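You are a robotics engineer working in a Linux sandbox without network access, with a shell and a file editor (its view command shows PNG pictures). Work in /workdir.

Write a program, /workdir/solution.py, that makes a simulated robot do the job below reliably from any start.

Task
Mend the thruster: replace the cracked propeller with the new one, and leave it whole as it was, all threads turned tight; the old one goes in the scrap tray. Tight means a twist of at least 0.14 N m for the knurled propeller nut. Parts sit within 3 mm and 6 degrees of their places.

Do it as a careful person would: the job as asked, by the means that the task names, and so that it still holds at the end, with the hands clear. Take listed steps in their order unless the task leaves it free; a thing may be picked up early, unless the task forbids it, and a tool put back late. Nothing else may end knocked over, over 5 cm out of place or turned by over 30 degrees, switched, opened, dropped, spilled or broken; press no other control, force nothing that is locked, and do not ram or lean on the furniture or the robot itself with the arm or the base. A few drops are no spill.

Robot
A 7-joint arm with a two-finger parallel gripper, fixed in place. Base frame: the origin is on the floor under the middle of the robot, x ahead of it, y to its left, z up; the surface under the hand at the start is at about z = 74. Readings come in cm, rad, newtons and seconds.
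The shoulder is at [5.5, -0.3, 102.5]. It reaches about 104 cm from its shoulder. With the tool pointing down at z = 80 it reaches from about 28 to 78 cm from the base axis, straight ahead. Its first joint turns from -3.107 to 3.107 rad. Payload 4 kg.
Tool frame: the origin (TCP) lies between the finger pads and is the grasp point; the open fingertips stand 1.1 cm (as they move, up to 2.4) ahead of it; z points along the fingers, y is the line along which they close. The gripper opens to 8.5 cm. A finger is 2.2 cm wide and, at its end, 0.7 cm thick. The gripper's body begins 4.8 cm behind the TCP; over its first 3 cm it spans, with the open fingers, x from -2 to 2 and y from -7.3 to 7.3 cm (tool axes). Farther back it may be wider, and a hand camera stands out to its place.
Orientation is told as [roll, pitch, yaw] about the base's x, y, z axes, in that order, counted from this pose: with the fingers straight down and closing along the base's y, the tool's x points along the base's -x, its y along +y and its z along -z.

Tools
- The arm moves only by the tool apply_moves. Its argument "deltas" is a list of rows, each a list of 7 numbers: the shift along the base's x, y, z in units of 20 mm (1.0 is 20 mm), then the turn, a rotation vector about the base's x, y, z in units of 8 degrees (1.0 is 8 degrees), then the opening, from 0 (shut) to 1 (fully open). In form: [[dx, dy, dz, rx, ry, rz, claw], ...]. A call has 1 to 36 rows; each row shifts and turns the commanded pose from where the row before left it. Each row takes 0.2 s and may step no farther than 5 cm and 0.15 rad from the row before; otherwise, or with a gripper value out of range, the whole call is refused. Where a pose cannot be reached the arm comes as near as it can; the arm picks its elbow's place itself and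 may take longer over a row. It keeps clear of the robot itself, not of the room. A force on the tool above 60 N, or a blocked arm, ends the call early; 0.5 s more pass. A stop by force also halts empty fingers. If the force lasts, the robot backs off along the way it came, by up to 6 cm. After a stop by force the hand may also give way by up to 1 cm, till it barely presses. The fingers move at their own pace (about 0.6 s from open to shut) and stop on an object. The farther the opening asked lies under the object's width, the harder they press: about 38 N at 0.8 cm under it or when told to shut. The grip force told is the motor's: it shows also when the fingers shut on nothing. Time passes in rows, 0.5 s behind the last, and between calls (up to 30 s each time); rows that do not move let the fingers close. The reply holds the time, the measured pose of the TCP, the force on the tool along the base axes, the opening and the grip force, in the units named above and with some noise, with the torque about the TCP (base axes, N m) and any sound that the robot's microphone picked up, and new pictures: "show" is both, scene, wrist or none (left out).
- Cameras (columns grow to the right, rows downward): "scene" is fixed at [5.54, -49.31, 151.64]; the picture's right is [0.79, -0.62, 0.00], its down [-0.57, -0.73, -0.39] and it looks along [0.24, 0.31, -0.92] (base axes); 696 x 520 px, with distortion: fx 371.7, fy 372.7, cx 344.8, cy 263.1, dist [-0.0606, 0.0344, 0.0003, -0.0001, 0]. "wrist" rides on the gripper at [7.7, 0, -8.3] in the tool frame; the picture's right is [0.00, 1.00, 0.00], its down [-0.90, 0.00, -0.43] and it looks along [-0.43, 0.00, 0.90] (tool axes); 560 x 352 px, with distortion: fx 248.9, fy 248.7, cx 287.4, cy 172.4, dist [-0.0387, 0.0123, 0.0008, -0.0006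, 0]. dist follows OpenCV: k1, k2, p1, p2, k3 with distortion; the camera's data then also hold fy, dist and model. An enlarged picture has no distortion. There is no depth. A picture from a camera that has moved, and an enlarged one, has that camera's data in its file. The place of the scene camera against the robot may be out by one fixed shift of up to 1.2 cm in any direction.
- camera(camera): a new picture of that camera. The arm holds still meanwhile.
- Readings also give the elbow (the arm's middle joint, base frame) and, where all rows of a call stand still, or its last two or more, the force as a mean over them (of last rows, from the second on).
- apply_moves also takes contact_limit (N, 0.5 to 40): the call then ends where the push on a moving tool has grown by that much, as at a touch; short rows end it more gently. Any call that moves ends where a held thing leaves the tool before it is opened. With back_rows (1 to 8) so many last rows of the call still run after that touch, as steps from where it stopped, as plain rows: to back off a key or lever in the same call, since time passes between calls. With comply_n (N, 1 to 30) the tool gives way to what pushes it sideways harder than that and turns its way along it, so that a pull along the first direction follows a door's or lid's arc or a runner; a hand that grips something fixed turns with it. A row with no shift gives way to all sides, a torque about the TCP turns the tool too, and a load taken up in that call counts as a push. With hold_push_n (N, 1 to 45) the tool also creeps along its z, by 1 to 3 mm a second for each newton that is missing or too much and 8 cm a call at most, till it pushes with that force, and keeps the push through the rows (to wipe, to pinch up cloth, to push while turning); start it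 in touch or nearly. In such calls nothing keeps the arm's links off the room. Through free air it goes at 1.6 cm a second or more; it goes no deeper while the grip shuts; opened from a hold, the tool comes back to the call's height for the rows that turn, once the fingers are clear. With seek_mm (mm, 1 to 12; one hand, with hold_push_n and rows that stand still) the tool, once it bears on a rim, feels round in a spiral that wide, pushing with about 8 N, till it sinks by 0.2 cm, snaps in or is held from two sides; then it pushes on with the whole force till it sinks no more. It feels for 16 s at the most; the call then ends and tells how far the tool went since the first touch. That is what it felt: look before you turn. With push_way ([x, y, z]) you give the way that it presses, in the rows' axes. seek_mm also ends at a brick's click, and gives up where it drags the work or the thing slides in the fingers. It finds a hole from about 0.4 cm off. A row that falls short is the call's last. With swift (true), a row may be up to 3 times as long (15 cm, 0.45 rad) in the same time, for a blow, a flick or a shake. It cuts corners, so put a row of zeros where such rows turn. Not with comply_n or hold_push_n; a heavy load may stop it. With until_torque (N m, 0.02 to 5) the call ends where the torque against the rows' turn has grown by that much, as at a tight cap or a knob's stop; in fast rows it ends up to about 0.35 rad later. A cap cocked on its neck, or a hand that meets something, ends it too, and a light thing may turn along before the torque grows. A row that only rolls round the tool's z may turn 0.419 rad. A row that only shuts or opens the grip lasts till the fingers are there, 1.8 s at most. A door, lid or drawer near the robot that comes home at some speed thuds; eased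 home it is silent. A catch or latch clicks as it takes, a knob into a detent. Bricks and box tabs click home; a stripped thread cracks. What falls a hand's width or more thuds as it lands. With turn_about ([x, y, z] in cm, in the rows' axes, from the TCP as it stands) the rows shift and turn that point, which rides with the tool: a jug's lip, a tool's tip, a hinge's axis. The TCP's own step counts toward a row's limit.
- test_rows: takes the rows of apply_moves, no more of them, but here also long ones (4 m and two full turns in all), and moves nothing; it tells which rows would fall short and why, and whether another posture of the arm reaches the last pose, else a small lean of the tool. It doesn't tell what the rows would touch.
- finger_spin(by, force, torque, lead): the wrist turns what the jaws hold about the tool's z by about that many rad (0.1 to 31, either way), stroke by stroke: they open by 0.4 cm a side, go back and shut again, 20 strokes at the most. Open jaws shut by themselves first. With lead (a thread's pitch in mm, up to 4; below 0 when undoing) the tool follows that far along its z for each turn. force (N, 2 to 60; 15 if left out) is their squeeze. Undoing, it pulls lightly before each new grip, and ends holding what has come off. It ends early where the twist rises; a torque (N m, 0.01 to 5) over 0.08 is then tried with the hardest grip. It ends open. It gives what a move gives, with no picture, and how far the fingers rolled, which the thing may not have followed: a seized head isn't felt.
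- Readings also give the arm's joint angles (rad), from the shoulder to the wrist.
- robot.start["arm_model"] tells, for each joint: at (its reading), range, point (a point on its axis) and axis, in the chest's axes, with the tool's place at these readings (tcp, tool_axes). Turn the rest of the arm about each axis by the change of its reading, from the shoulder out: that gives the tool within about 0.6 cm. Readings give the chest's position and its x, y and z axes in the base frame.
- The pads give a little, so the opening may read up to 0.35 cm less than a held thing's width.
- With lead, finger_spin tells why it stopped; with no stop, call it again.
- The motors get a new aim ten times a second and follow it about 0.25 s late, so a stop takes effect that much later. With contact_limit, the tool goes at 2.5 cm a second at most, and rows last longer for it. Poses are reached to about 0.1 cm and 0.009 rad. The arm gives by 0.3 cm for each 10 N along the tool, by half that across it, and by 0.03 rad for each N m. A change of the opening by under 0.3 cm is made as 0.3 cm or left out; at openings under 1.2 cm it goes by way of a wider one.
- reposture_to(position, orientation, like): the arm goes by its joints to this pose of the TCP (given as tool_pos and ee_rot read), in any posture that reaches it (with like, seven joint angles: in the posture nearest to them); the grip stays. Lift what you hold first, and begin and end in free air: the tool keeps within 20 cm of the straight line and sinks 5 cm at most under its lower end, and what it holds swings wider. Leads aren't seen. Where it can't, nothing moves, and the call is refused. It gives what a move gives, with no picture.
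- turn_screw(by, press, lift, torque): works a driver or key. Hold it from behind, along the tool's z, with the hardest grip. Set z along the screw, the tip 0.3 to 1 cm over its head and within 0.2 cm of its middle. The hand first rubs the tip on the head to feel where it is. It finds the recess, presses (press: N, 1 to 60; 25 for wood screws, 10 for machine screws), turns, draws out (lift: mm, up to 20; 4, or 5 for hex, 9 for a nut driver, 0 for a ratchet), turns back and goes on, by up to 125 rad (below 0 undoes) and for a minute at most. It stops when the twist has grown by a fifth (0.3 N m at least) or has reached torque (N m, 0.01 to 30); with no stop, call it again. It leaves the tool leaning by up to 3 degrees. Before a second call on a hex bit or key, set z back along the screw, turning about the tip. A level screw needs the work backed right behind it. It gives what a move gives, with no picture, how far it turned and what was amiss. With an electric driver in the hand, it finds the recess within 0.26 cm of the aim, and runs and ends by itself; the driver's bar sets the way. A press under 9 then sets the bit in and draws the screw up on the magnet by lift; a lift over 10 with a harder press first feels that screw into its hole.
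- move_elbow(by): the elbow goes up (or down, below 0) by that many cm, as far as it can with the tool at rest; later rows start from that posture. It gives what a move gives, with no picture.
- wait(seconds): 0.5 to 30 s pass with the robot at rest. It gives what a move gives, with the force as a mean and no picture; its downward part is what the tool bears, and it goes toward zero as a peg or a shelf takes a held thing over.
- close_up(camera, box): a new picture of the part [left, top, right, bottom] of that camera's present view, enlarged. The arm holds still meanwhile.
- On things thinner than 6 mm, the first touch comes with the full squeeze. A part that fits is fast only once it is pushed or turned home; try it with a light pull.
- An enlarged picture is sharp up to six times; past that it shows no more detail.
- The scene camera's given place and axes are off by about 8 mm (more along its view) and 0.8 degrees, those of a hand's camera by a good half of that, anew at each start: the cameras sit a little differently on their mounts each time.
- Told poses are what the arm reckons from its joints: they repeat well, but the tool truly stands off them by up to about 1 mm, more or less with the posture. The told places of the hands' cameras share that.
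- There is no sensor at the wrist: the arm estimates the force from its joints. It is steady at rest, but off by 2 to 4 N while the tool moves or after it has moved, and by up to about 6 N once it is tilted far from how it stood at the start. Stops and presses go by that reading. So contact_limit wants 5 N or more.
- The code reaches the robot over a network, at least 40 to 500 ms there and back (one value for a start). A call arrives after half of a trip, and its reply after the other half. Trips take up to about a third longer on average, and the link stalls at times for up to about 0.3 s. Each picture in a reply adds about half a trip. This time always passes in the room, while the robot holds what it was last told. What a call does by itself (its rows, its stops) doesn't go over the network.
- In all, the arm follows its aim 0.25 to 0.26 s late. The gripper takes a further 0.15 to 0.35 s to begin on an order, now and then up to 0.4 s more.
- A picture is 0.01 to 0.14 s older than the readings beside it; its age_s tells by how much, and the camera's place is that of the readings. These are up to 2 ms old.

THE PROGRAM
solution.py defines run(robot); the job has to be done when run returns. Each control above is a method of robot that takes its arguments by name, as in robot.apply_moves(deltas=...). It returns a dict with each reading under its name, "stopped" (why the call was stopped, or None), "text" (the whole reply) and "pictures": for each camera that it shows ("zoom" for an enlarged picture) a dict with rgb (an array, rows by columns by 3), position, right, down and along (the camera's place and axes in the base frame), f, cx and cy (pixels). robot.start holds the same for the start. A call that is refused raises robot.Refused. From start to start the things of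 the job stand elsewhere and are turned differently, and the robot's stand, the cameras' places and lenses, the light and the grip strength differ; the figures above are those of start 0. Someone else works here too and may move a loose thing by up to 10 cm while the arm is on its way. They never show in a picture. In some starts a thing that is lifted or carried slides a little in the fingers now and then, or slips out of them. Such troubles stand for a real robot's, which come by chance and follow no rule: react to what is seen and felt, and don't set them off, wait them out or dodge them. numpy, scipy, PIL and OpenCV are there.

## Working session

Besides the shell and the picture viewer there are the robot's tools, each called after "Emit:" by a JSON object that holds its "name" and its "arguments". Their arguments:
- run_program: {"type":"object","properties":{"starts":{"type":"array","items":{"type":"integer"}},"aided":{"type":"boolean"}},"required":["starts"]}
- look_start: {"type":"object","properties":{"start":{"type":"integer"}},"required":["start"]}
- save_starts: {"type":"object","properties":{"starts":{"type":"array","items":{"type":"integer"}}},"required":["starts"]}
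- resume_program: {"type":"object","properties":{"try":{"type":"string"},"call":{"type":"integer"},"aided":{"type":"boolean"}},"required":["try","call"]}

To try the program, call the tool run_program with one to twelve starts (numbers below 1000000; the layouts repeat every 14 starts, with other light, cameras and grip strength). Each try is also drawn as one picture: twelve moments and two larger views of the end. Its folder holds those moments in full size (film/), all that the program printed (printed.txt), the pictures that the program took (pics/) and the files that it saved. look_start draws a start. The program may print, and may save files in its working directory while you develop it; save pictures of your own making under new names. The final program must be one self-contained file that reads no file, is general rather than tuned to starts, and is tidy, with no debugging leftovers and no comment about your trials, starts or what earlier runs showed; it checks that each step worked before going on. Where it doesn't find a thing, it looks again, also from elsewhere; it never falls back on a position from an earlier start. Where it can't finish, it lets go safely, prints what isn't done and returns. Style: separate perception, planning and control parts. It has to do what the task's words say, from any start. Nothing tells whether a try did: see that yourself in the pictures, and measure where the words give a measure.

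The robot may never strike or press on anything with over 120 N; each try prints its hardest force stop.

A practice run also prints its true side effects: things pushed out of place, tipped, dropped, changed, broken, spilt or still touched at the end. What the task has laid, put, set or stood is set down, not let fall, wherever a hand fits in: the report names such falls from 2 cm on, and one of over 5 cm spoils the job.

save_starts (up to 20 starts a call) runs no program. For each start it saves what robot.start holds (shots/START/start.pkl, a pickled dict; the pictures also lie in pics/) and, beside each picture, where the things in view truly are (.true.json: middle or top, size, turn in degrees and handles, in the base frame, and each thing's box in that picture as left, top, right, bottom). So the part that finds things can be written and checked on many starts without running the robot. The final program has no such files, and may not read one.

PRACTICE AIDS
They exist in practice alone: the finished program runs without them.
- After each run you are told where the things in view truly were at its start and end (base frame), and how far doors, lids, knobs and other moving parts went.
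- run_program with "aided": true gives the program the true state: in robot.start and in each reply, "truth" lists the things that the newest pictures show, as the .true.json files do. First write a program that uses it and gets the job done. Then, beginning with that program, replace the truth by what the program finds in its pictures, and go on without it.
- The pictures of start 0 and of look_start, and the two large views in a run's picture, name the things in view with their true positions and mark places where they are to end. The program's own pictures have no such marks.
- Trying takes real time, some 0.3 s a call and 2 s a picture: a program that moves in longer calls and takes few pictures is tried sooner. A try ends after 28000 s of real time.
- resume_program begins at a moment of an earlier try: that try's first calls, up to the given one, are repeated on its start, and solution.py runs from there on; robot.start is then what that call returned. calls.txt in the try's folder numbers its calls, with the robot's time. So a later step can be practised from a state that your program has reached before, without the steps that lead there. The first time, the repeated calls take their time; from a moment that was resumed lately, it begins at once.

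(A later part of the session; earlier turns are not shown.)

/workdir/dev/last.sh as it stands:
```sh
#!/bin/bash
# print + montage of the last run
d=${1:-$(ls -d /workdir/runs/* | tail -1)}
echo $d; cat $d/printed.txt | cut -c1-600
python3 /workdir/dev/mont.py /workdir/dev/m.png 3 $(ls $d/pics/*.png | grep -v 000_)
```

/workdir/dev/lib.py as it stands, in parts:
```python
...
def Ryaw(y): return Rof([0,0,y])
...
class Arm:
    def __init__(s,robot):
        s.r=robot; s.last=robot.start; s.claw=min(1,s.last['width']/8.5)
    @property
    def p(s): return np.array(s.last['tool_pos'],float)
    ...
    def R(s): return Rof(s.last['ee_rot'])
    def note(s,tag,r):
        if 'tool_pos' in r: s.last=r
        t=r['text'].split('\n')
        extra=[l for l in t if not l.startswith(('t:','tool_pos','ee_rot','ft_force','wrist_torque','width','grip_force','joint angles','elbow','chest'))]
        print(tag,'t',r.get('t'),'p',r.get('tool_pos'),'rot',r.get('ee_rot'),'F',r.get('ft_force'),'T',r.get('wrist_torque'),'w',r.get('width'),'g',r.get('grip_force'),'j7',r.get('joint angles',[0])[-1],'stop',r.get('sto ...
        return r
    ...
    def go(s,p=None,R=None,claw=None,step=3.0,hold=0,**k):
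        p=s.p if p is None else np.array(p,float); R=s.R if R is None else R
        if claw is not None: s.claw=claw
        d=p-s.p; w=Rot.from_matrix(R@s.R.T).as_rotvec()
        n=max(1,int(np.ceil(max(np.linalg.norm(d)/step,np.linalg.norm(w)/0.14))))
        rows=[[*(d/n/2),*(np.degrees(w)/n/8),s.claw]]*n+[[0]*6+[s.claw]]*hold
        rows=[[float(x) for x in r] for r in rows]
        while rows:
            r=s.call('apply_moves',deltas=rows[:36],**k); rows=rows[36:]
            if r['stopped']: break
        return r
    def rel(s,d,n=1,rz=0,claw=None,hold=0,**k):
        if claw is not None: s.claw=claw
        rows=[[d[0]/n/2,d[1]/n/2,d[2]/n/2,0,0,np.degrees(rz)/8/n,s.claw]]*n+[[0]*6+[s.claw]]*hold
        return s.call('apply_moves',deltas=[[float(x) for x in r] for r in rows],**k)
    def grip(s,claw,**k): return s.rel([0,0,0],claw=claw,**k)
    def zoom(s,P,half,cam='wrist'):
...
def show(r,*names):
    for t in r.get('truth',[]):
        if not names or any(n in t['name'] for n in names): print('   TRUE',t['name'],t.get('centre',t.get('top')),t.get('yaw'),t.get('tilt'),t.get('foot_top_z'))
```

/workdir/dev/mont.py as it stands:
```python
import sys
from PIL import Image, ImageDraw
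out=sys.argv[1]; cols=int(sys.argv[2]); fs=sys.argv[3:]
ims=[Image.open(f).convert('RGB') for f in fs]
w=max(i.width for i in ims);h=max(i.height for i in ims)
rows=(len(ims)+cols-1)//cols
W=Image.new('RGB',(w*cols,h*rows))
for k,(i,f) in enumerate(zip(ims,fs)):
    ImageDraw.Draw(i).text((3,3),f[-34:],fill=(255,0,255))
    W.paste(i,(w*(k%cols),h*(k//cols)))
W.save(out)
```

View /workdir/dev/m.png

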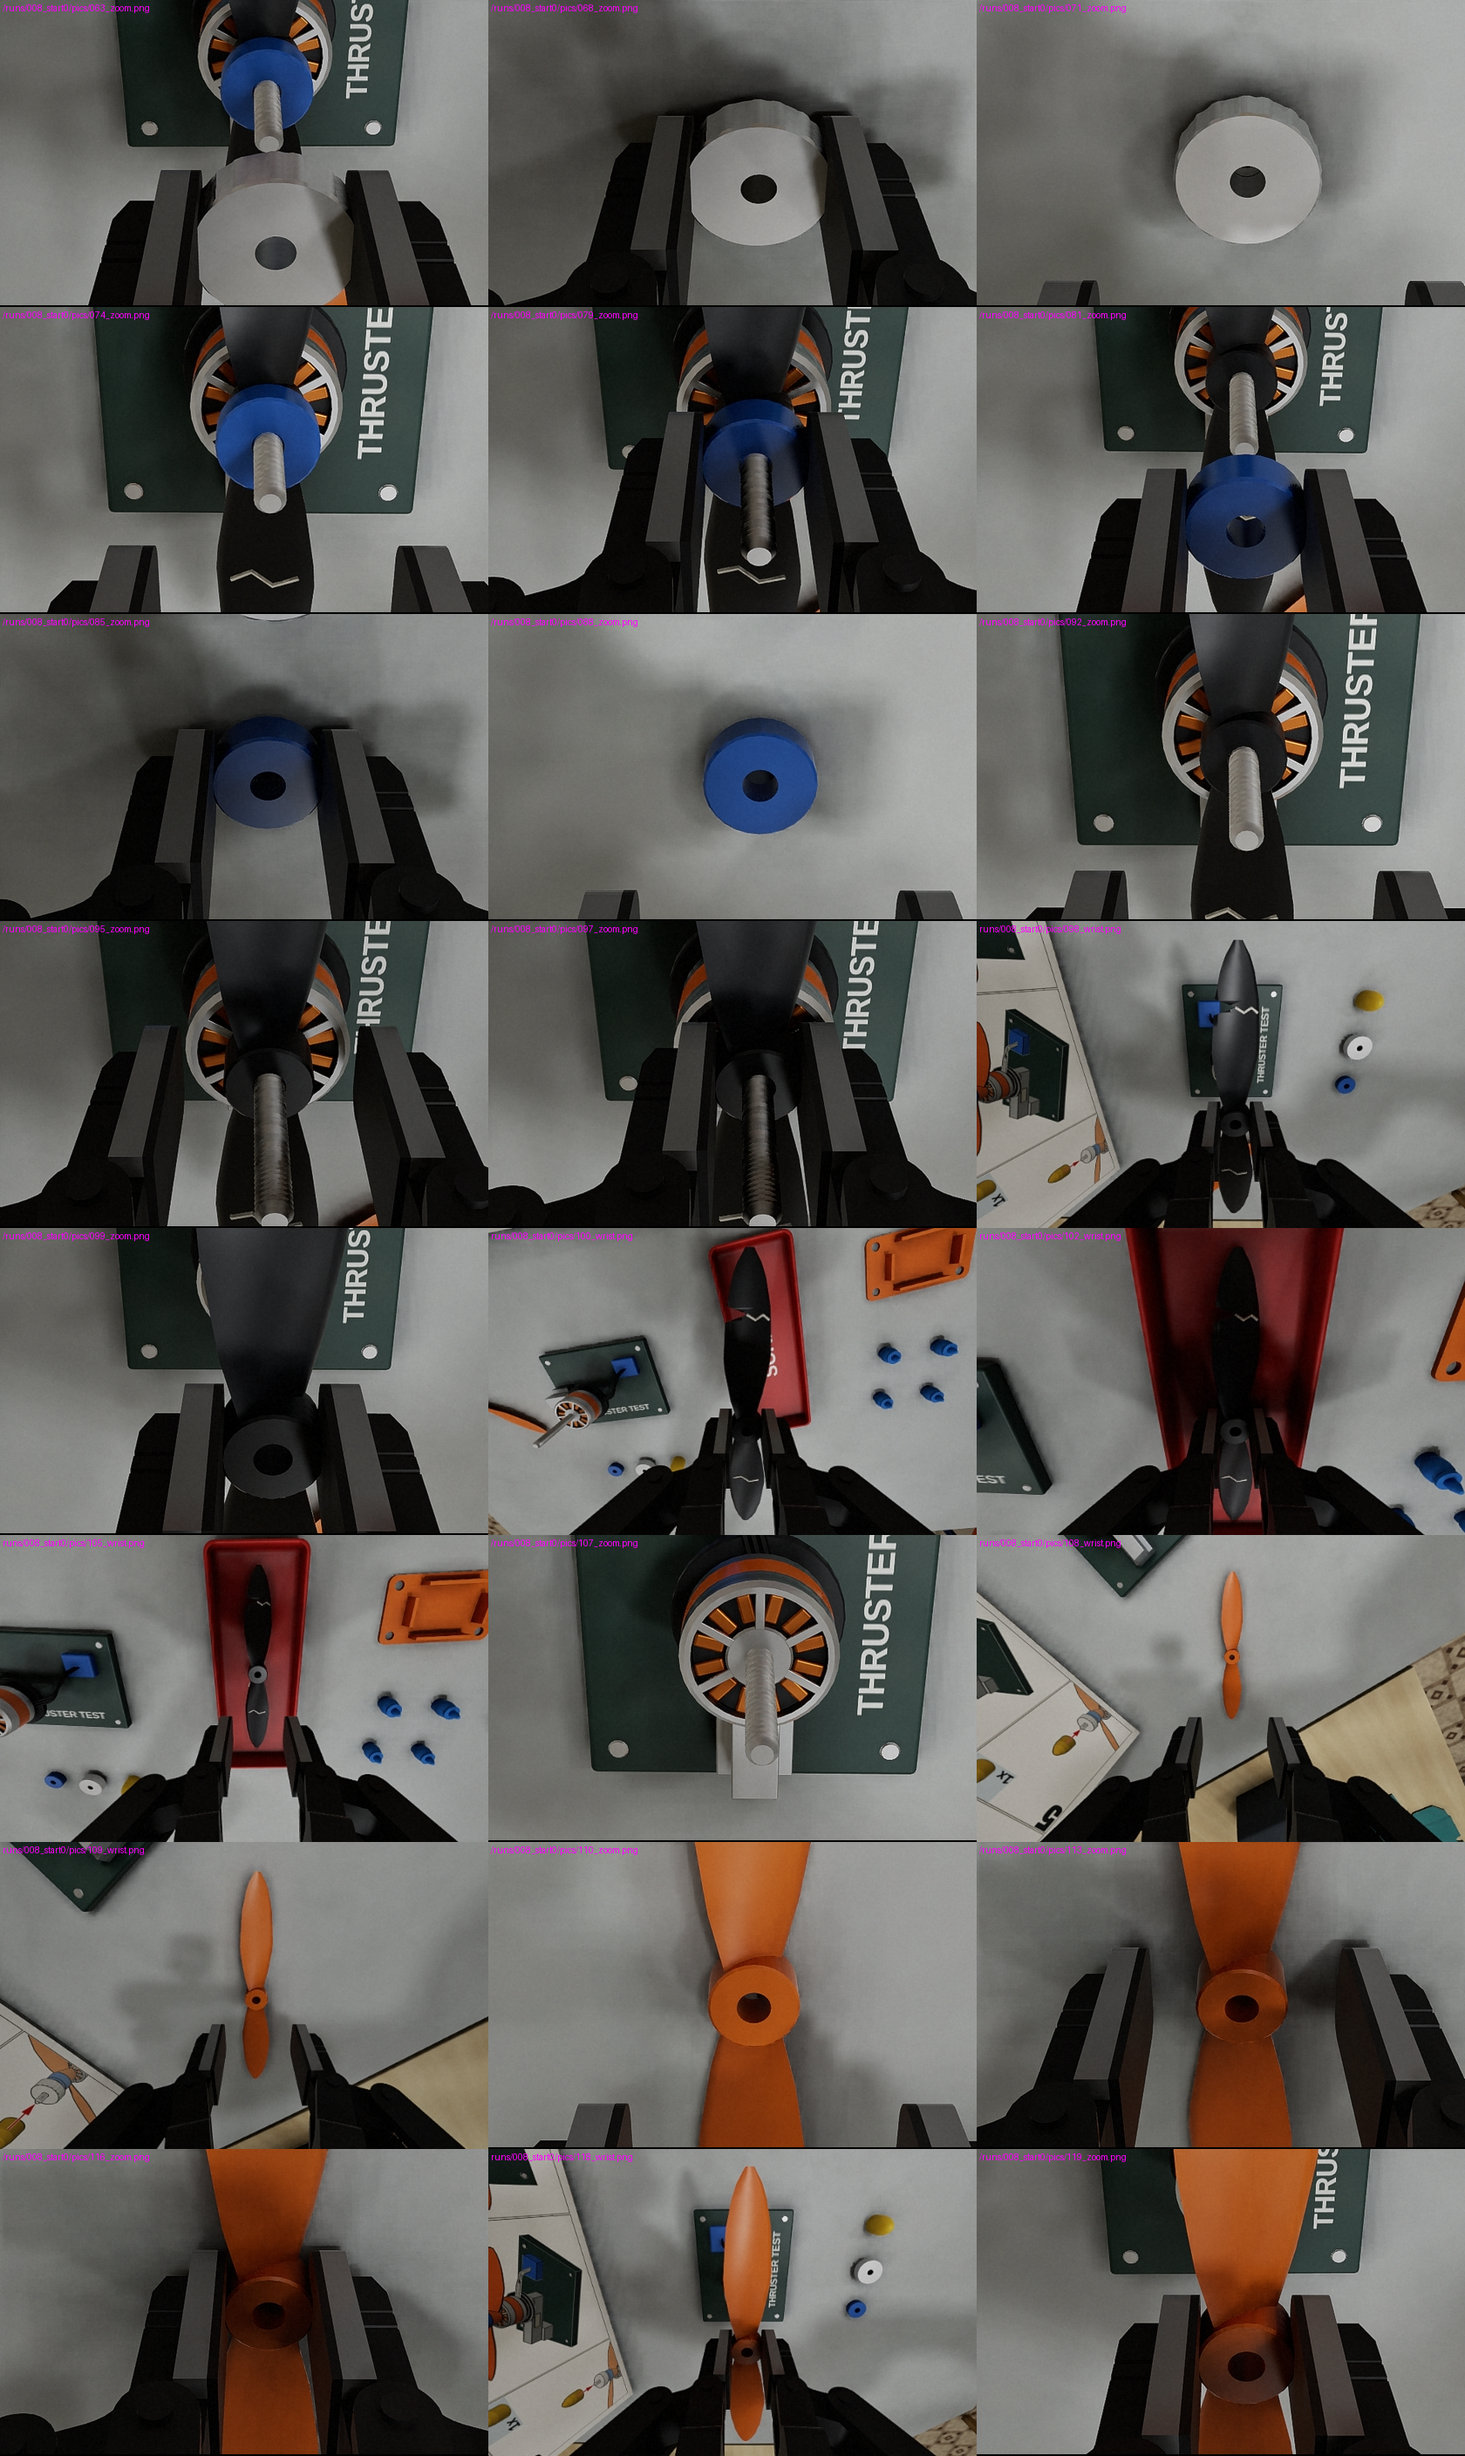

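```bash
cd /workdir; cat > dev/e6.py <<'EOF'
def fine(a,p,R,tol=0.025,n=5):
    for i in range(n):
        a.go(p,R,hold=1)
        if np.linalg.norm((a.p-p)[:2])<tol: break
def run(robot):
    a=Arm(robot); a.claw=0.
    S=np.array([45.1,-52.2,0]); yaw=np.radians(45); R=Ryaw(yaw)
    n=np.array([-.7071,.7071,0]); t=np.array([.7071,.7071,0])
    for off in (0*t,.08*t,-.08*t,.08*n,-.08*n,.15*t,-.15*t,.15*n,-.15*n):
        print('== offset',off)
        fine(a,S+off+[0,0,88.4],R,n=3)
        r=a.rel([0,0,-1.5],n=15,contact_limit=6)
        a.rel([0,0,88.6-a.p[2]],n=3)
    r=a.zoom(S+[0,0,86],3); show(r,'new')
EOF
cat dev/lib.py dev/e6.py > solution.py; cat runs/008_start0/calls.txt | tail -3
```

```text
93 349.7 s apply_moves
94 351.8 s apply_moves
95 352.1 s close_up
```

Emit:
{"name": "resume_program", "arguments": {"try": "008_start0", "call": 94, "aided": true}}

```text
start 0: the program ran to its end; ended at 426 s after 44 calls; force stops 0; side effects: thrust new is still touched; picture: runs/009_start0/film.png
truly, at the start (base frame, cm): new propeller middle [58.3, -38.7, 74.5], turned -173.0 degrees; knurled propeller nut middle [45.1, -52.2, 83.6], turned -135.0 degrees; yellow spinner cone middle [45.1, -52.2, 85.6], turned -135.0 degrees; cracked propeller middle [45.1, -52.2, 81.5], turned -135.0 degrees; scrap tray top [32.5, -67.6, 74.4], turned -42.0 degrees
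truly, at the end (base frame, cm): new propeller middle [45.2, -52.3, 86.6], turned -135.0 degrees; blue clamp washer middle [38.7, -38.8, 74.4], turned -135.0 degrees; knurled propeller nut middle [35.1, -42.3, 74.6], turned 24.0 degrees; yellow spinner cone middle [31.6, -45.9, 75.3], turned -135.0 degrees; cracked propeller middle [32.5, -67.7, 74.9], turned -42.0 degrees; scrap tray top [32.5, -67.6, 74.4], turned -42.0 degrees; scrap tray middle [32.5, -67.6, 75.2], turned -42.0 degrees; thruster leaflet middle [63.1, -71.9, 87.3], turned -135.0 degrees; blue rubber damper middle [20.7, -75.2, 75.3], turned -135.0 degrees; blue rubber damper middle [16.5, -70.9, 75.3], turned -135.0 degrees; orange camera cradle middle [26.0, -83.3, 74.7], turned -129.0 degrees; blue rubber damper middle [16.5, -79.4, 75.3], turned -135.0 degrees; blue rubber damper middle [12.2, -75.2, 75.3], turned -135.0 degrees
9] F [0.3, -1.7, 1.2] T [0.37, 0.01, 0.32] w 1.8 g 38.1 j7 -1.166 stop stopped in row 11: the force on the tool changed by as much as was asked; the commanded pose now lies on the row's line, as far along as the tool got | stopped in row 11: the force on the tool changed by as much as was asked; the commanded pose now lies on the row's line, as far along as the tool got
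apply_moves{} t 409.1 p [44.91, -52.28, 88.58] rot [0.0, 0.005, 0.79] F [0.5, -1.1, 0.2] T [0.28, -0.05, 0.02] w 1.8 g 38.1 j7 -1.171 stop None | 
== offset [-0.106065  0.106065  0.      ]
apply_moves{} t 410.2 p [45.05, -52.13, 88.49] rot [0.002, -0.004, 0.782] F [0.2, -1.7, 1.1] T [0.26, -0.04, 0.13] w 1.8 g 37.7 j7 -1.178 stop None | 
apply_moves{} t 411.4 p [44.96, -52.03, 88.36] rot [0.002, 0.005, 0.791] F [-0.4, -0.6, 0.2] T [0.08, -0.14, 0.22] w 1.8 g 37.4 j7 -1.169 stop None | 
apply_moves{} t 412.5 p [44.99, -52.11, 88.33] rot [-0.007, -0.004, 0.782] F [-0.1, -0.6, 0.6] T [0.16, -0.06, 0.27] w 1.8 g 38.0 j7 -1.171 stop None | 
apply_moves{'contact_limit': 6} t 416.2 p [45.06, -52.11, 86.9] rot [-0.009, -0.005, 0.784] F [3.3, -1.8, 1.6] T [-0.12, 0.0, 0.34] w 1.8 g 38.0 j7 -1.161 stop None | 
apply_moves{} t 417.6 p [44.95, -52.12, 88.58] rot [-0.005, -0.003, 0.782] F [0.8, -1.1, -0.7] T [0.3, 0.13, 0.01] w 1.8 g 37.6 j7 -1.173 stop None | 
== offset [ 0.106065 -0.106065 -0.      ]
apply_moves{} t 418.7 p [45.17, -52.31, 88.35] rot [0.002, -0.003, 0.791] F [0.7, -0.6, 0.0] T [0.02, 0.12, 0.3] w 1.8 g 37.7 j7 -1.175 stop None | 
apply_moves{} t 419.8 p [45.25, -52.34, 88.45] rot [0.0, 0.006, 0.782] F [0.4, -0.4, 0.2] T [0.0, 0.06, 0.2] w 1.8 g 37.4 j7 -1.187 stop None | 
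apply_moves{} t 420.9 p [45.22, -52.24, 88.39] rot [0.002, -0.003, 0.782] F [0.7, -0.5, 0.0] T [0.14, -0.15, 0.17] w 1.8 g 37.9 j7 -1.183 stop None | 
apply_moves{'contact_limit': 6} t 424.1 p [45.24, -52.3, 87.67] rot [0.002, -0.003, 0.782] F [-0.3, 0.5, 0.8] T [0.17, -0.17, 0.46] w 1.8 g 37.3 j7 -1.182 stop stopped in row 12: the force on the tool changed by as much as was asked; the commanded pose now lies on the row's line, as far along as the tool got | stopped in row 12: the force on the tool changed by as much as was asked; the commanded pose now lies on the row's line, as far along as the tool got
apply_moves{} t 425.5 p [45.22, -52.25, 88.59] rot [0.002, -0.003, 0.782] F [0.1, -0.5, 0.5] T [0.15, -0.05, 0.02] w 1.8 g 37.8 j7 -1.185 stop None | 
   TRUE new propeller [45.2, -52.3, 86.6] -135.0 0 [86.0, 87.2]
```

```bash
cd /workdir; dev/last.sh | sed 's/T \[[^]]*\]//; s/stop None//; s/apply_moves//; s/j7.*stopped in row/STOP/' | cut -c1-130
```

```text
/workdir/runs/009_start0
== offset [0. 0. 0.]
{} t 353.1 p [45.01, -52.25, 88.43] rot [-0.007, 0.007, 0.78] F [1.1, 0.1, 0.1]  w 1.8 g 38.0 j7 -1.169  | 
{} t 354.2 p [45.09, -52.18, 88.4] rot [0.003, -0.002, 0.789] F [0.9, -0.5, -0.2]  w 1.8 g 37.6 j7 -1.166  | 
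{'contact_limit': 6} t 357.9 p [45.06, -52.18, 86.86] rot [0.003, -0.002, 0.789] F [1.6, -0.8, 0.4]  w 1.8 g 37.1 j7 -1.157  | 
{} t 359.2 p [45.08, -52.17, 88.62] rot [0.003, -0.002, 0.789] F [-0.4, -0.3, 0.7]  w 1.8 g 37.4 j7 -1.168  | 
== offset [0.056568 0.056568 0.      ]
{} t 360.3 p [45.2, -52.15, 88.4] rot [0.003, -0.002, 0.789] F [-0.1, -0.7, 0.6]  w 1.8 g 38.1 j7 -1.169  | 
{} t 361.5 p [45.12, -52.11, 88.4] rot [-0.005, -0.003, 0.78] F [0.0, -0.8, 0.5]  w 1.8 g 37.8 j7 -1.169  | 
{} t 362.6 p [45.21, -52.2, 88.39] rot [0.003, 0.007, 0.789] F [0.0, -1.1, 0.9]  w 1.8 g 37.7 j7 -1.173  | 
{'contact_limit': 6} t 366.3 p [45.14, -52.16, 86.87] rot [0.003, 0.007, 0.789] F [0.3, -1.1, 0.0]  w 1.8 g 38.1 j7 -1.162  | 
{} t 367.7 p [45.16, -52.16, 88.66] rot [0.003, 0.007, 0.789] F [1.5, -0.6, 0.1]  w 1.8 g 37.7 j7 -1.175  | 
== offset [-0.056568 -0.056568 -0.      ]
{} t 368.8 p [45.09, -52.29, 88.43] rot [0.004, -0.007, 0.78] F [1.4, -0.6, 0.5]  w 1.8 g 37.7 j7 -1.175  | 
{} t 370.0 p [44.98, -52.29, 88.35] rot [-0.005, 0.001, 0.791] F [1.5, -0.9, 0.3]  w 1.8 g 37.6 j7 -1.161  | 
{} t 371.1 p [45.02, -52.24, 88.43] rot [0.004, 0.002, 0.78] F [1.1, -0.6, 1.0]  w 1.8 g 38.5 j7 -1.176  | 
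{'contact_limit': 6} t 374.9 p [45.09, -52.21, 86.91] rot [0.004, 0.002, 0.782] F [0.7, -0.7, 0.8]  w 1.8 g 37.8 j7 -1.169  | 
{} t 376.3 p [45.1, -52.21, 88.58] rot [0.004, 0.002, 0.78] F [0.6, -1.2, -0.2]  w 1.8 g 37.8 j7 -1.18  | 
== offset [-0.056568  0.056568  0.      ]
{} t 377.4 p [45.01, -52.13, 88.39] rot [-0.005, 0.002, 0.79] F [0.6, -1.0, -0.4]  w 1.8 g 38.1 j7 -1.162  | 
{} t 378.6 p [44.99, -52.16, 88.38] rot [0.004, 0.002, 0.78] F [0.4, -0.9, 0.2]  w 1.8 g 38.1 j7 -1.176  | 
{} t 379.7 p [45.11, -52.17, 88.49] rot [-0.002, -0.003, 0.789] F [0.2, -1.2, 0.0]  w 1.8 g 37.7 j7 -1.166  | 
{'contact_limit': 6} t 383.4 p [45.1, -52.16, 86.88] rot [-0.002, -0.003, 0.789] F [1.0, -0.4, 0.3]  w 1.8 g 37.7 j7 -1.159  | 
{} t 385.5 p [45.08, -52.13, 88.54] rot [-0.002, -0.003, 0.789] F [0.9, -1.5, 0.2]  w 1.8 g 37.4 j7 -1.168  | 
== offset [ 0.056568 -0.056568 -0.      ]
{} t 386.7 p [45.2, -52.23, 88.38] rot [-0.002, -0.003, 0.789] F [0.6, -1.2, 0.0]  w 1.8 g 37.5 j7 -1.169  | 
{} t 387.8 p [45.15, -52.31, 88.42] rot [-0.004, 0.005, 0.78] F [0.9, -0.9, -0.1]  w 1.8 g 37.9 j7 -1.18  | 
{} t 388.9 p [45.2, -52.25, 88.43] rot [0.007, -0.002, 0.789] F [0.4, -1.1, -0.5]  w 1.8 g 37.5 j7 -1.176  | 
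{'contact_limit': 6} t 392.6 p [45.13, -52.21, 86.86] rot [0.007, -0.002, 0.789] F [0.6, -1.6, 0.1]  w 1.8 g 37.7 j7 -1.168  | 
{} t 393.9 p [45.16, -52.2, 88.7] rot [0.005, -0.002, 0.789] F [0.5, -0.7, -1.0]  w 1.8 g 37.6 j7 -1.176  | 
== offset [0.106065 0.106065 0.      ]
{} t 395.1 p [45.23, -52.12, 88.38] rot [0.007, -0.002, 0.789] F [-0.6, -0.9, -0.6]  w 1.8 g 37.0 j7 -1.176  | 
{} t 396.2 p [45.22, -52.08, 88.43] rot [-0.009, 0.005, 0.782] F [0.0, -0.1, -0.5]  w 1.8 g 37.5 j7 -1.176  | 
{'contact_limit': 6} t 399.9 p [45.12, -52.07, 86.94] rot [-0.007, 0.005, 0.782] F [0.8, -1.1, 0.7]  w 1.8 g 37.3 j7 -1.168  | 
{} t 401.2 p [45.13, -52.08, 88.57] rot [-0.009, 0.005, 0.782] F [1.1, -1.4, -0.4]  w 1.8 g 37.2 j7 -1.176  | 
== offset [-0.106065 -0.106065 -0.      ]
{} t 402.4 p [45.05, -52.32, 88.42] rot [0.002, -0.003, 0.782] F [0.7, -1.2, 0.0]  w 1.8 g 38.1 j7 -1.178  | 
{} t 403.5 p [45.05, -52.32, 88.41] rot [0.002, -0.003, 0.782] F [1.2, -1.3, 0.2]  w 1.8 g 37.5 j7 -1.178  | 
{} t 404.6 p [44.96, -52.28, 88.35] rot [0.0, 0.005, 0.79] F [0.6, -1.3, -0.4]  w 1.8 g 38.1 j7 -1.169  | 
{'contact_limit': 6} t 407.8 p [44.92, -52.24, 87.74] rot [0.002, 0.005, 0.79] F [0.3, -1.7, 1.2]  w 1.8 g 38.1 STOP 11: the force
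{} t 409.1 p [44.91, -52.28, 88.58] rot [0.0, 0.005, 0.79] F [0.5, -1.1, 0.2]  w 1.8 g 38.1 j7 -1.171  | 
== offset [-0.106065  0.106065  0.      ]
{} t 410.2 p [45.05, -52.13, 88.49] rot [0.002, -0.004, 0.782] F [0.2, -1.7, 1.1]  w 1.8 g 37.7 j7 -1.178  | 
{} t 411.4 p [44.96, -52.03, 88.36] rot [0.002, 0.005, 0.791] F [-0.4, -0.6, 0.2]  w 1.8 g 37.4 j7 -1.169  | 
{} t 412.5 p [44.99, -52.11, 88.33] rot [-0.007, -0.004, 0.782] F [-0.1, -0.6, 0.6]  w 1.8 g 38.0 j7 -1.171  | 
{'contact_limit': 6} t 416.2 p [45.06, -52.11, 86.9] rot [-0.009, -0.005, 0.784] F [3.3, -1.8, 1.6]  w 1.8 g 38.0 j7 -1.161  | 
{} t 417.6 p [44.95, -52.12, 88.58] rot [-0.005, -0.003, 0.782] F [0.8, -1.1, -0.7]  w 1.8 g 37.6 j7 -1.173  | 
== offset [ 0.106065 -0.106065 -0.      ]
{} t 418.7 p [45.17, -52.31, 88.35] rot [0.002, -0.003, 0.791] F [0.7, -0.6, 0.0]  w 1.8 g 37.7 j7 -1.175  | 
{} t 419.8 p [45.25, -52.34, 88.45] rot [0.0, 0.006, 0.782] F [0.4, -0.4, 0.2]  w 1.8 g 37.4 j7 -1.187  | 
{} t 420.9 p [45.22, -52.24, 88.39] rot [0.002, -0.003, 0.782] F [0.7, -0.5, 0.0]  w 1.8 g 37.9 j7 -1.183  | 
{'contact_limit': 6} t 424.1 p [45.24, -52.3, 87.67] rot [0.002, -0.003, 0.782] F [-0.3, 0.5, 0.8]  w 1.8 g 37.3 STOP 12: the forc
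{} t 425.5 p [45.22, -52.25, 88.59] rot [0.002, -0.003, 0.782] F [0.1, -0.5, 0.5]  w 1.8 g 37.8 j7 -1.185  | 
   TRUE new propeller [45.2, -52.3, 86.6] -135.0 0 [86.0, 87.2]
```

```bash
cd /workdir; python3 - <<'EOF'
s=open('dev/lib.py').read()
s=s.replace("s.claw=min(1,s.last['width']/8.5)","s.claw=min(1,s.last['width']/8.5); s.ap=s.p; s.aR=s.R")
s=s.replace("p=s.p if p is None else np.array(p,float); R=s.R if R is None else R","p=s.ap if p is None else np.array(p,float); R=s.aR if R is None else R")
s=s.replace("d=p-s.p; w=Rot.from_matrix(R@s.R.T).as_rotvec()","d=p-s.ap; w=Rot.from_matrix(R@s.aR.T).as_rotvec(); s.ap=p; s.aR=R")
s=s.replace("            if r['stopped']: break\n","            if r['stopped']:\n                s.ap=p-d*max(0,(p-s.p)@d)/(d@d); break\n")
s=s.replace("        rows=[[d[0]/n/2","        s.ap=s.ap+d; s.aR=Rot.from_rotvec([0,0,rz]).as_matrix()@s.aR\n        rows=[[d[0]/n/2")
s=s.replace("print(tag,","print(tag.replace('apply_moves',''),")
open('dev/lib.py','w').write(s)
EOF
cat > dev/e7.py <<'EOF'
def take(a,P,z,R,claw):
    a.go(P+[0,0,90],R,claw=claw)
    a.go(P+[0,0,z+1.5],R)
    a.go(P+[0,0,z],R,step=0.5,hold=1)
    a.grip(0)
    a.go(P+[0,0,90],R)
def run(robot):
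    a=Arm(robot); a.claw=0.
    S=np.array([45.1,-52.2,0]); yaw=np.radians(45); R=Ryaw(yaw)
    n=np.array([-.7071,.7071,0]); t=np.array([.7071,.7071,0])
    a.go(S+[0,0,88.4],R)
    a.go(S+[0,0,83.0],R,step=0.2,contact_limit=8)
    r=a.zoom(S+[0,0,82],3); show(r,'new')
    a.grip(0.4)
    a.go(S+[0,0,90],R,show='wrist')
    r=a.zoom(S+[0,0,82],3); show(r,'new')
    take(a,np.array([38.72,-38.78,0]),76.55,R,0.42)
    a.go(S+[0,0,90],R)
    a.go(S+[0,0,88.4],R)
    a.go(S+[0,0,84.0],R,step=0.2,contact_limit=8)
    a.grip(0.42)
    r=a.zoom(S+[0,0,82],3); show(r,'new','wash')
    a.go(S+[0,0,90],R)
    take(a,np.array([35.13,-42.3,0]),76.55,R,0.5)
    a.go(S+[0,0,90],R)
    a.go(S+[0,0,88.4],R)
    a.go(S+[0,0,85.0],R,step=0.2,contact_limit=6)
    r=a.zoom(S+[0,0,84],3); show(r,'new','wash','nut')
    a.grip(0.48)
    r=a.zoom(S+[0,0,84],3); show(r,'new','wash','nut')
    a.rel([0,0,0],n=10,rz=4.0)
    for i in range(3):
        a.grip(0.26)
        a.rel([0,0,-0.085],n=13,rz=-5.4)
        a.grip(0.45)
        r=a.zoom(S+[0,0,84],3); show(r,'new','nut')
        a.rel([0,0,0],n=13,rz=5.4)
EOF
cat dev/lib.py dev/e7.py > solution.py
```

```text
(no output)
```

Emit:
{"name": "resume_program", "arguments": {"try": "008_start0", "call": 94, "aided": true}}

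```text
start 0: the program ran to its end; ended at 450 s after 44 calls; force stops 0; side effects: none; picture: runs/010_start0/film.png
truly, at the start (base frame, cm): new propeller middle [58.3, -38.7, 74.5], turned -173.0 degrees; knurled propeller nut middle [45.1, -52.2, 83.6], turned -135.0 degrees; yellow spinner cone middle [45.1, -52.2, 85.6], turned -135.0 degrees; cracked propeller middle [45.1, -52.2, 81.5], turned -135.0 degrees; scrap tray top [32.5, -67.6, 74.4], turned -42.0 degrees
truly, at the end (base frame, cm): new propeller middle [45.1, -52.2, 81.5], turned -135.0 degrees; blue clamp washer middle [45.1, -52.2, 82.5], turned -135.0 degrees; knurled propeller nut middle [45.1, -52.2, 83.9], turned 168.0 degrees; yellow spinner cone middle [31.6, -45.9, 75.3], turned -135.0 degrees; cracked propeller middle [32.5, -67.7, 74.9], turned -42.0 degrees; scrap tray top [32.5, -67.6, 74.4], turned -42.0 degrees; scrap tray middle [32.5, -67.6, 75.2], turned -42.0 degrees; thruster leaflet middle [63.1, -71.9, 87.3], turned -135.0 degrees; blue rubber damper middle [20.7, -75.2, 75.3], turned -135.0 degrees; blue rubber damper middle [16.5, -70.9, 75.3], turned -135.0 degrees; orange camera cradle middle [26.0, -83.3, 74.7], turned -129.0 degrees; blue rubber damper middle [16.5, -79.4, 75.3], turned -135.0 degrees; blue rubber damper middle [12.2, -75.2, 75.3], turned -135.0 degrees
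 [45.1, -52.2, 82.5] -135.0 0 [82.1, 82.9]
   TRUE knurled propeller nut [45.1, -52.2, 84.2] 23.0 0 [83.5, 84.8]
{} t 407.1 p [44.97, -52.24, 86.06] rot [0.0, 0.007, -1.498] F [0.1, -0.4, 0.5] T [0.06, 0.05, 0.06] w 4.08 g 0.0 j7 2.234 stop None | 
{} t 408.4 p [45.08, -52.2, 86.06] rot [0.002, 0.007, -1.501] F [2.6, -0.3, 0.8] T [0.02, -0.01, 0.15] w 2.6 g 13.2 j7 2.232 stop None | mean force: [1.29, -0.5, 0.73]
{} t 414.0 p [45.08, -52.18, 85.93] rot [0.0, 0.003, -0.618] F [-0.4, 1.7, -0.3] T [0.17, -0.13, 0.23] w 2.6 g 13.1 j7 -2.396 stop None | 
{} t 415.3 p [45.0, -52.24, 85.92] rot [-0.004, 0.002, -0.616] F [-0.3, -0.7, 0.2] T [-0.02, 0.04, 0.23] w 3.84 g 0.0 j7 -2.393 stop None | mean force: [-0.72, 0.12, -0.33]
   TRUE new propeller [45.1, -52.2, 81.5] -135.0 0 [81.0, 82.1]
   TRUE knurled propeller nut [45.1, -52.2, 84.1] 77.0 0 [83.4, 84.7]
{} t 421.4 p [44.97, -52.24, 85.91] rot [-0.002, 0.004, -1.501] F [0.8, -1.0, 0.0] T [0.3, 0.06, 0.28] w 3.84 g 0.0 j7 2.217 stop None | 
{} t 422.8 p [45.1, -52.22, 85.92] rot [-0.004, 0.003, -1.497] F [2.9, -1.8, 0.2] T [0.08, -0.18, 0.27] w 2.64 g 14.0 j7 2.218 stop None | mean force: [1.93, -1.32, 0.22]
{} t 428.4 p [45.1, -52.21, 85.81] rot [0.0, 0.0, -0.618] F [1.3, 0.3, 0.6] T [-0.02, -0.31, 0.25] w 2.6 g 13.7 j7 -2.424 stop None | 
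{} t 429.8 p [44.95, -52.23, 85.83] rot [0.0, 0.0, -0.618] F [-1.2, -0.5, 0.5] T [0.02, -0.09, 0.23] w 3.84 g 0.0 j7 -2.421 stop None | mean force: [-0.07, -0.29, 0.18]
   TRUE new propeller [45.1, -52.2, 81.5] -135.0 0 [81.0, 82.1]
   TRUE knurled propeller nut [45.1, -52.2, 84.0] 123.0 0 [83.4, 84.7]
{} t 435.6 p [44.94, -52.21, 85.78] rot [0.0, 0.0, -1.494] F [1.2, -1.1, -0.5] T [0.14, 0.09, 0.11] w 3.84 g 0.0 j7 2.218 stop None | 
{} t 436.9 p [45.12, -52.27, 85.81] rot [-0.005, 0.003, -1.494] F [3.2, -1.9, -0.2] T [0.11, -0.11, 0.23] w 2.64 g 14.2 j7 2.225 stop None | mean force: [2.05, -1.43, -0.24]
{} t 442.7 p [45.12, -52.22, 85.73] rot [0.0, -0.002, -0.62] F [2.7, 0.5, 1.3] T [0.19, -0.04, 0.25] w 2.6 g 13.0 j7 -2.426 stop None | 
{} t 443.8 p [44.95, -52.26, 85.7] rot [-0.002, 0.005, -0.616] F [0.2, -0.7, 0.5] T [0.19, -0.06, 0.14] w 3.84 g 0.0 j7 -2.428 stop None | mean force: [1.07, -0.31, 0.84]
   TRUE new propeller [45.1, -52.2, 81.5] -135.0 0 [81.0, 82.1]
   TRUE knurled propeller nut [45.1, -52.2, 83.9] 168.0 0 [83.3, 84.6]
{} t 449.7 p [44.99, -52.26, 85.7] rot [0.0, 0.002, -1.497] F [-0.8, -1.1, 0.4] T [0.27, -0.22, 0.09] w 3.84 g 0.0 j7 2.217 stop None |
```

```bash
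cd /workdir; dev/last.sh | sed 's/stop None//; s/stop stopped in row\(...\).*/STOP\1/; s/mean force.*\]//' | cut -c1-200
```

```text
/workdir/runs/010_start0
{} t 352.8 p [45.0, -52.24, 88.45] rot [-0.007, 0.005, 0.78] F [0.7, 0.0, 1.0] T [0.02, 0.04, 0.16] w 1.8 g 38.0 j7 -1.168  | 
{'contact_limit': 8} t 359.5 p [45.09, -52.19, 83.55] rot [-0.007, 0.005, 0.78] F [1.7, 0.7, 1.5] T [0.27, 0.03, 0.34] w 1.8 g 38.0 j7 -1.147 STOP 28
   TRUE new propeller [45.1, -52.2, 81.6] -135.0 0 [81.0, 82.2]
{} t 361.2 p [45.02, -52.28, 83.49] rot [-0.005, 0.005, 0.78] F [0.4, -0.3, 0.9] T [0.41, 0.24, 0.21] w 3.4 g 0.1 j7 -1.147  | 
{'show': 'wrist'} t 362.6 p [44.95, -52.21, 89.96] rot [-0.005, 0.005, 0.78] F [0.2, -0.3, 0.6] T [0.2, -0.15, 0.21] w 3.37 g 0.1 j7 -1.18  | 
   TRUE new propeller [45.1, -52.2, 81.5] -135.0 0 [81.0, 82.1]
{} t 365.2 p [38.62, -38.84, 89.97] rot [-0.005, 0.002, 0.782] F [0.4, -1.1, 0.6] T [0.14, -0.05, 0.19] w 3.67 g 0.0 j7 -1.1  | 
{} t 366.8 p [38.55, -38.9, 77.97] rot [-0.003, 0.002, 0.78] F [-0.2, -1.0, 1.0] T [0.12, -0.07, 0.17] w 3.67 g 0.1 j7 -0.998  | 
{} t 368.3 p [38.61, -38.82, 76.52] rot [-0.003, 0.002, 0.782] F [1.2, -1.1, 0.8] T [0.32, 0.25, 0.33] w 3.67 g 0.1 j7 -0.984  | 
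{} t 369.6 p [38.61, -38.83, 76.54] rot [-0.005, 0.002, 0.782] F [1.0, -0.8, 0.8] T [0.28, 0.22, 0.34] w 2.19 g 37.6 j7 -0.984  | 
{} t 372.1 p [38.64, -38.85, 89.86] rot [-0.005, 0.002, 0.782] F [0.2, -0.8, 1.0] T [0.23, 0.07, 0.22] w 2.19 g 37.9 j7 -1.103  | 
{} t 373.9 p [45.0, -52.24, 89.88] rot [-0.005, 0.002, 0.782] F [0.8, -1.3, 0.6] T [0.0, 0.3, 0.17] w 2.19 g 37.8 j7 -1.185  | 
{} t 374.9 p [44.98, -52.24, 88.29] rot [-0.005, 0.002, 0.78] F [0.5, -0.9, 1.8] T [0.19, 0.06, 0.11] w 2.19 g 37.9 j7 -1.176  | 
{'contact_limit': 8} t 380.5 p [45.06, -52.21, 84.63] rot [-0.005, 0.002, 0.782] F [0.4, -0.8, 1.0] T [0.04, -0.02, 0.35] w 2.19 g 37.5 j7 -1.148 STOP 23
{} t 381.9 p [45.06, -52.21, 84.63] rot [-0.005, 0.002, 0.782] F [0.7, -0.9, 0.3] T [0.02, 0.0, 0.35] w 3.6 g 0.2 j7 -1.148  | 
   TRUE new propeller [45.1, -52.2, 81.5] -135.0 0 [81.0, 82.1]
   TRUE blue clamp washer [45.1, -52.2, 82.5] -135.0 0 [82.1, 82.9]
{} t 383.4 p [44.99, -52.27, 90.02] rot [-0.005, 0.002, 0.78] F [1.5, -0.1, 1.2] T [0.1, 0.06, 0.36] w 3.55 g 0.1 j7 -1.178  | 
{} t 385.1 p [35.06, -42.25, 90.01] rot [-0.009, 0.0, 0.782] F [-0.1, -0.9, 1.0] T [0.18, -0.04, 0.0] w 4.28 g 0.1 j7 -1.0  | 
{} t 387.4 p [35.16, -42.29, 78.13] rot [-0.005, 0.002, 0.782] F [0.5, -1.6, -0.3] T [0.25, 0.0, 0.29] w 4.28 g 0.0 j7 -0.908  | 
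{} t 388.9 p [35.08, -42.24, 76.63] rot [-0.005, 0.002, 0.782] F [-0.2, -1.3, -0.4] T [0.26, 0.09, 0.41] w 4.28 g 0.0 j7 -0.894  | 
{} t 390.7 p [35.07, -42.28, 76.63] rot [-0.005, 0.002, 0.782] F [0.7, -0.8, -0.2] T [0.24, 0.01, 0.25] w 2.6 g 37.3 j7 -0.892  | 
{} t 393.2 p [35.06, -42.38, 89.95] rot [-0.005, 0.002, 0.782] F [0.8, -1.4, 0.2] T [0.3, 0.04, 0.12] w 2.6 g 36.9 j7 -1.005  | 
{} t 395.8 p [45.02, -52.24, 90.05] rot [-0.003, 0.004, 0.782] F [-0.8, -0.7, 1.0] T [0.04, -0.03, 0.27] w 2.6 g 37.9 j7 -1.185  | 
{} t 396.7 p [45.01, -52.25, 88.53] rot [-0.005, 0.004, 0.782] F [0.8, -0.2, 1.6] T [0.24, 0.18, 0.2] w 2.6 g 37.9 j7 -1.176  | 
{'contact_limit': 6} t 400.7 p [45.06, -52.23, 86.08] rot [-0.003, 0.004, 0.782] F [0.9, -0.6, 1.4] T [0.15, 0.03, 0.46] w 2.6 g 38.1 j7 -1.168 STOP 16
   TRUE new propeller [45.1, -52.2, 81.5] -135.0 0 [81.0, 82.1]
   TRUE blue clamp washer [45.1, -52.2, 82.5] -135.0 0 [82.1, 82.9]
   TRUE knurled propeller nut [45.1, -52.2, 84.2] 23.0 0 [83.5, 84.8]
{} t 402.3 p [45.06, -52.23, 86.09] rot [-0.001, 0.003, 0.783] F [0.5, -0.9, 0.9] T [0.15, 0.1, 0.29] w 4.08 g 0.1 j7 -1.166  | 
   TRUE new propeller [45.1, -52.2, 81.5] -135.0 0 [81.0, 82.1]
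   TRUE blue clamp washer [45.1, -52.2, 82.5] -135.0 0 [82.1, 82.9]
   TRUE knurled propeller nut [45.1, -52.2, 84.2] 23.0 0 [83.5, 84.8]
{} t 407.1 p [44.97, -52.24, 86.06] rot [0.0, 0.007, -1.498] F [0.1, -0.4, 0.5] T [0.06, 0.05, 0.06] w 4.08 g 0.0 j7 2.234  | 
{} t 408.4 p [45.08, -52.2, 86.06] rot [0.002, 0.007, -1.501] F [2.6, -0.3, 0.8] T [0.02, -0.01, 0.15] w 2.6 g 13.2 j7 2.232  | 
{} t 414.0 p [45.08, -52.18, 85.93] rot [0.0, 0.003, -0.618] F [-0.4, 1.7, -0.3] T [0.17, -0.13, 0.23] w 2.6 g 13.1 j7 -2.396  | 
{} t 415.3 p [45.0, -52.24, 85.92] rot [-0.004, 0.002, -0.616] F [-0.3, -0.7, 0.2] T [-0.02, 0.04, 0.23] w 3.84 g 0.0 j7 -2.393  | 
   TRUE new propeller [45.1, -52.2, 81.5] -135.0 0 [81.0, 82.1]
   TRUE knurled propeller nut [45.1, -52.2, 84.1] 77.0 0 [83.4, 84.7]
{} t 421.4 p [44.97, -52.24, 85.91] rot [-0.002, 0.004, -1.501] F [0.8, -1.0, 0.0] T [0.3, 0.06, 0.28] w 3.84 g 0.0 j7 2.217  | 
{} t 422.8 p [45.1, -52.22, 85.92] rot [-0.004, 0.003, -1.497] F [2.9, -1.8, 0.2] T [0.08, -0.18, 0.27] w 2.64 g 14.0 j7 2.218  | 
{} t 428.4 p [45.1, -52.21, 85.81] rot [0.0, 0.0, -0.618] F [1.3, 0.3, 0.6] T [-0.02, -0.31, 0.25] w 2.6 g 13.7 j7 -2.424  | 
{} t 429.8 p [44.95, -52.23, 85.83] rot [0.0, 0.0, -0.618] F [-1.2, -0.5, 0.5] T [0.02, -0.09, 0.23] w 3.84 g 0.0 j7 -2.421  | 
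   TRUE new propeller [45.1, -52.2, 81.5] -135.0 0 [81.0, 82.1]
   TRUE knurled propeller nut [45.1, -52.2, 84.0] 123.0 0 [83.4, 84.7]
{} t 435.6 p [44.94, -52.21, 85.78] rot [0.0, 0.0, -1.494] F [1.2, -1.1, -0.5] T [0.14, 0.09, 0.11] w 3.84 g 0.0 j7 2.218  | 
{} t 436.9 p [45.12, -52.27, 85.81] rot [-0.005, 0.003, -1.494] F [3.2, -1.9, -0.2] T [0.11, -0.11, 0.23] w 2.64 g 14.2 j7 2.225  | 
{} t 442.7 p [45.12, -52.22, 85.73] rot [0.0, -0.002, -0.62] F [2.7, 0.5, 1.3] T [0.19, -0.04, 0.25] w 2.6 g 13.0 j7 -2.426  | 
{} t 443.8 p [44.95, -52.26, 85.7] rot [-0.002, 0.005, -0.616] F [0.2, -0.7, 0.5] T [0.19, -0.06, 0.14] w 3.84 g 0.0 j7 -2.428  | 
   TRUE new propeller [45.1, -52.2, 81.5] -135.0 0 [81.0, 82.1]
   TRUE knurled propeller nut [45.1, -52.2, 83.9] 168.0 0 [83.3, 84.6]
{} t 449.7 p [44.99, -52.26, 85.7] rot [0.0, 0.002, -1.497] F [-0.8, -1.1, 0.4] T [0.27, -0.22, 0.09] w 3.84 g 0.0 j7 2.217  | 
```

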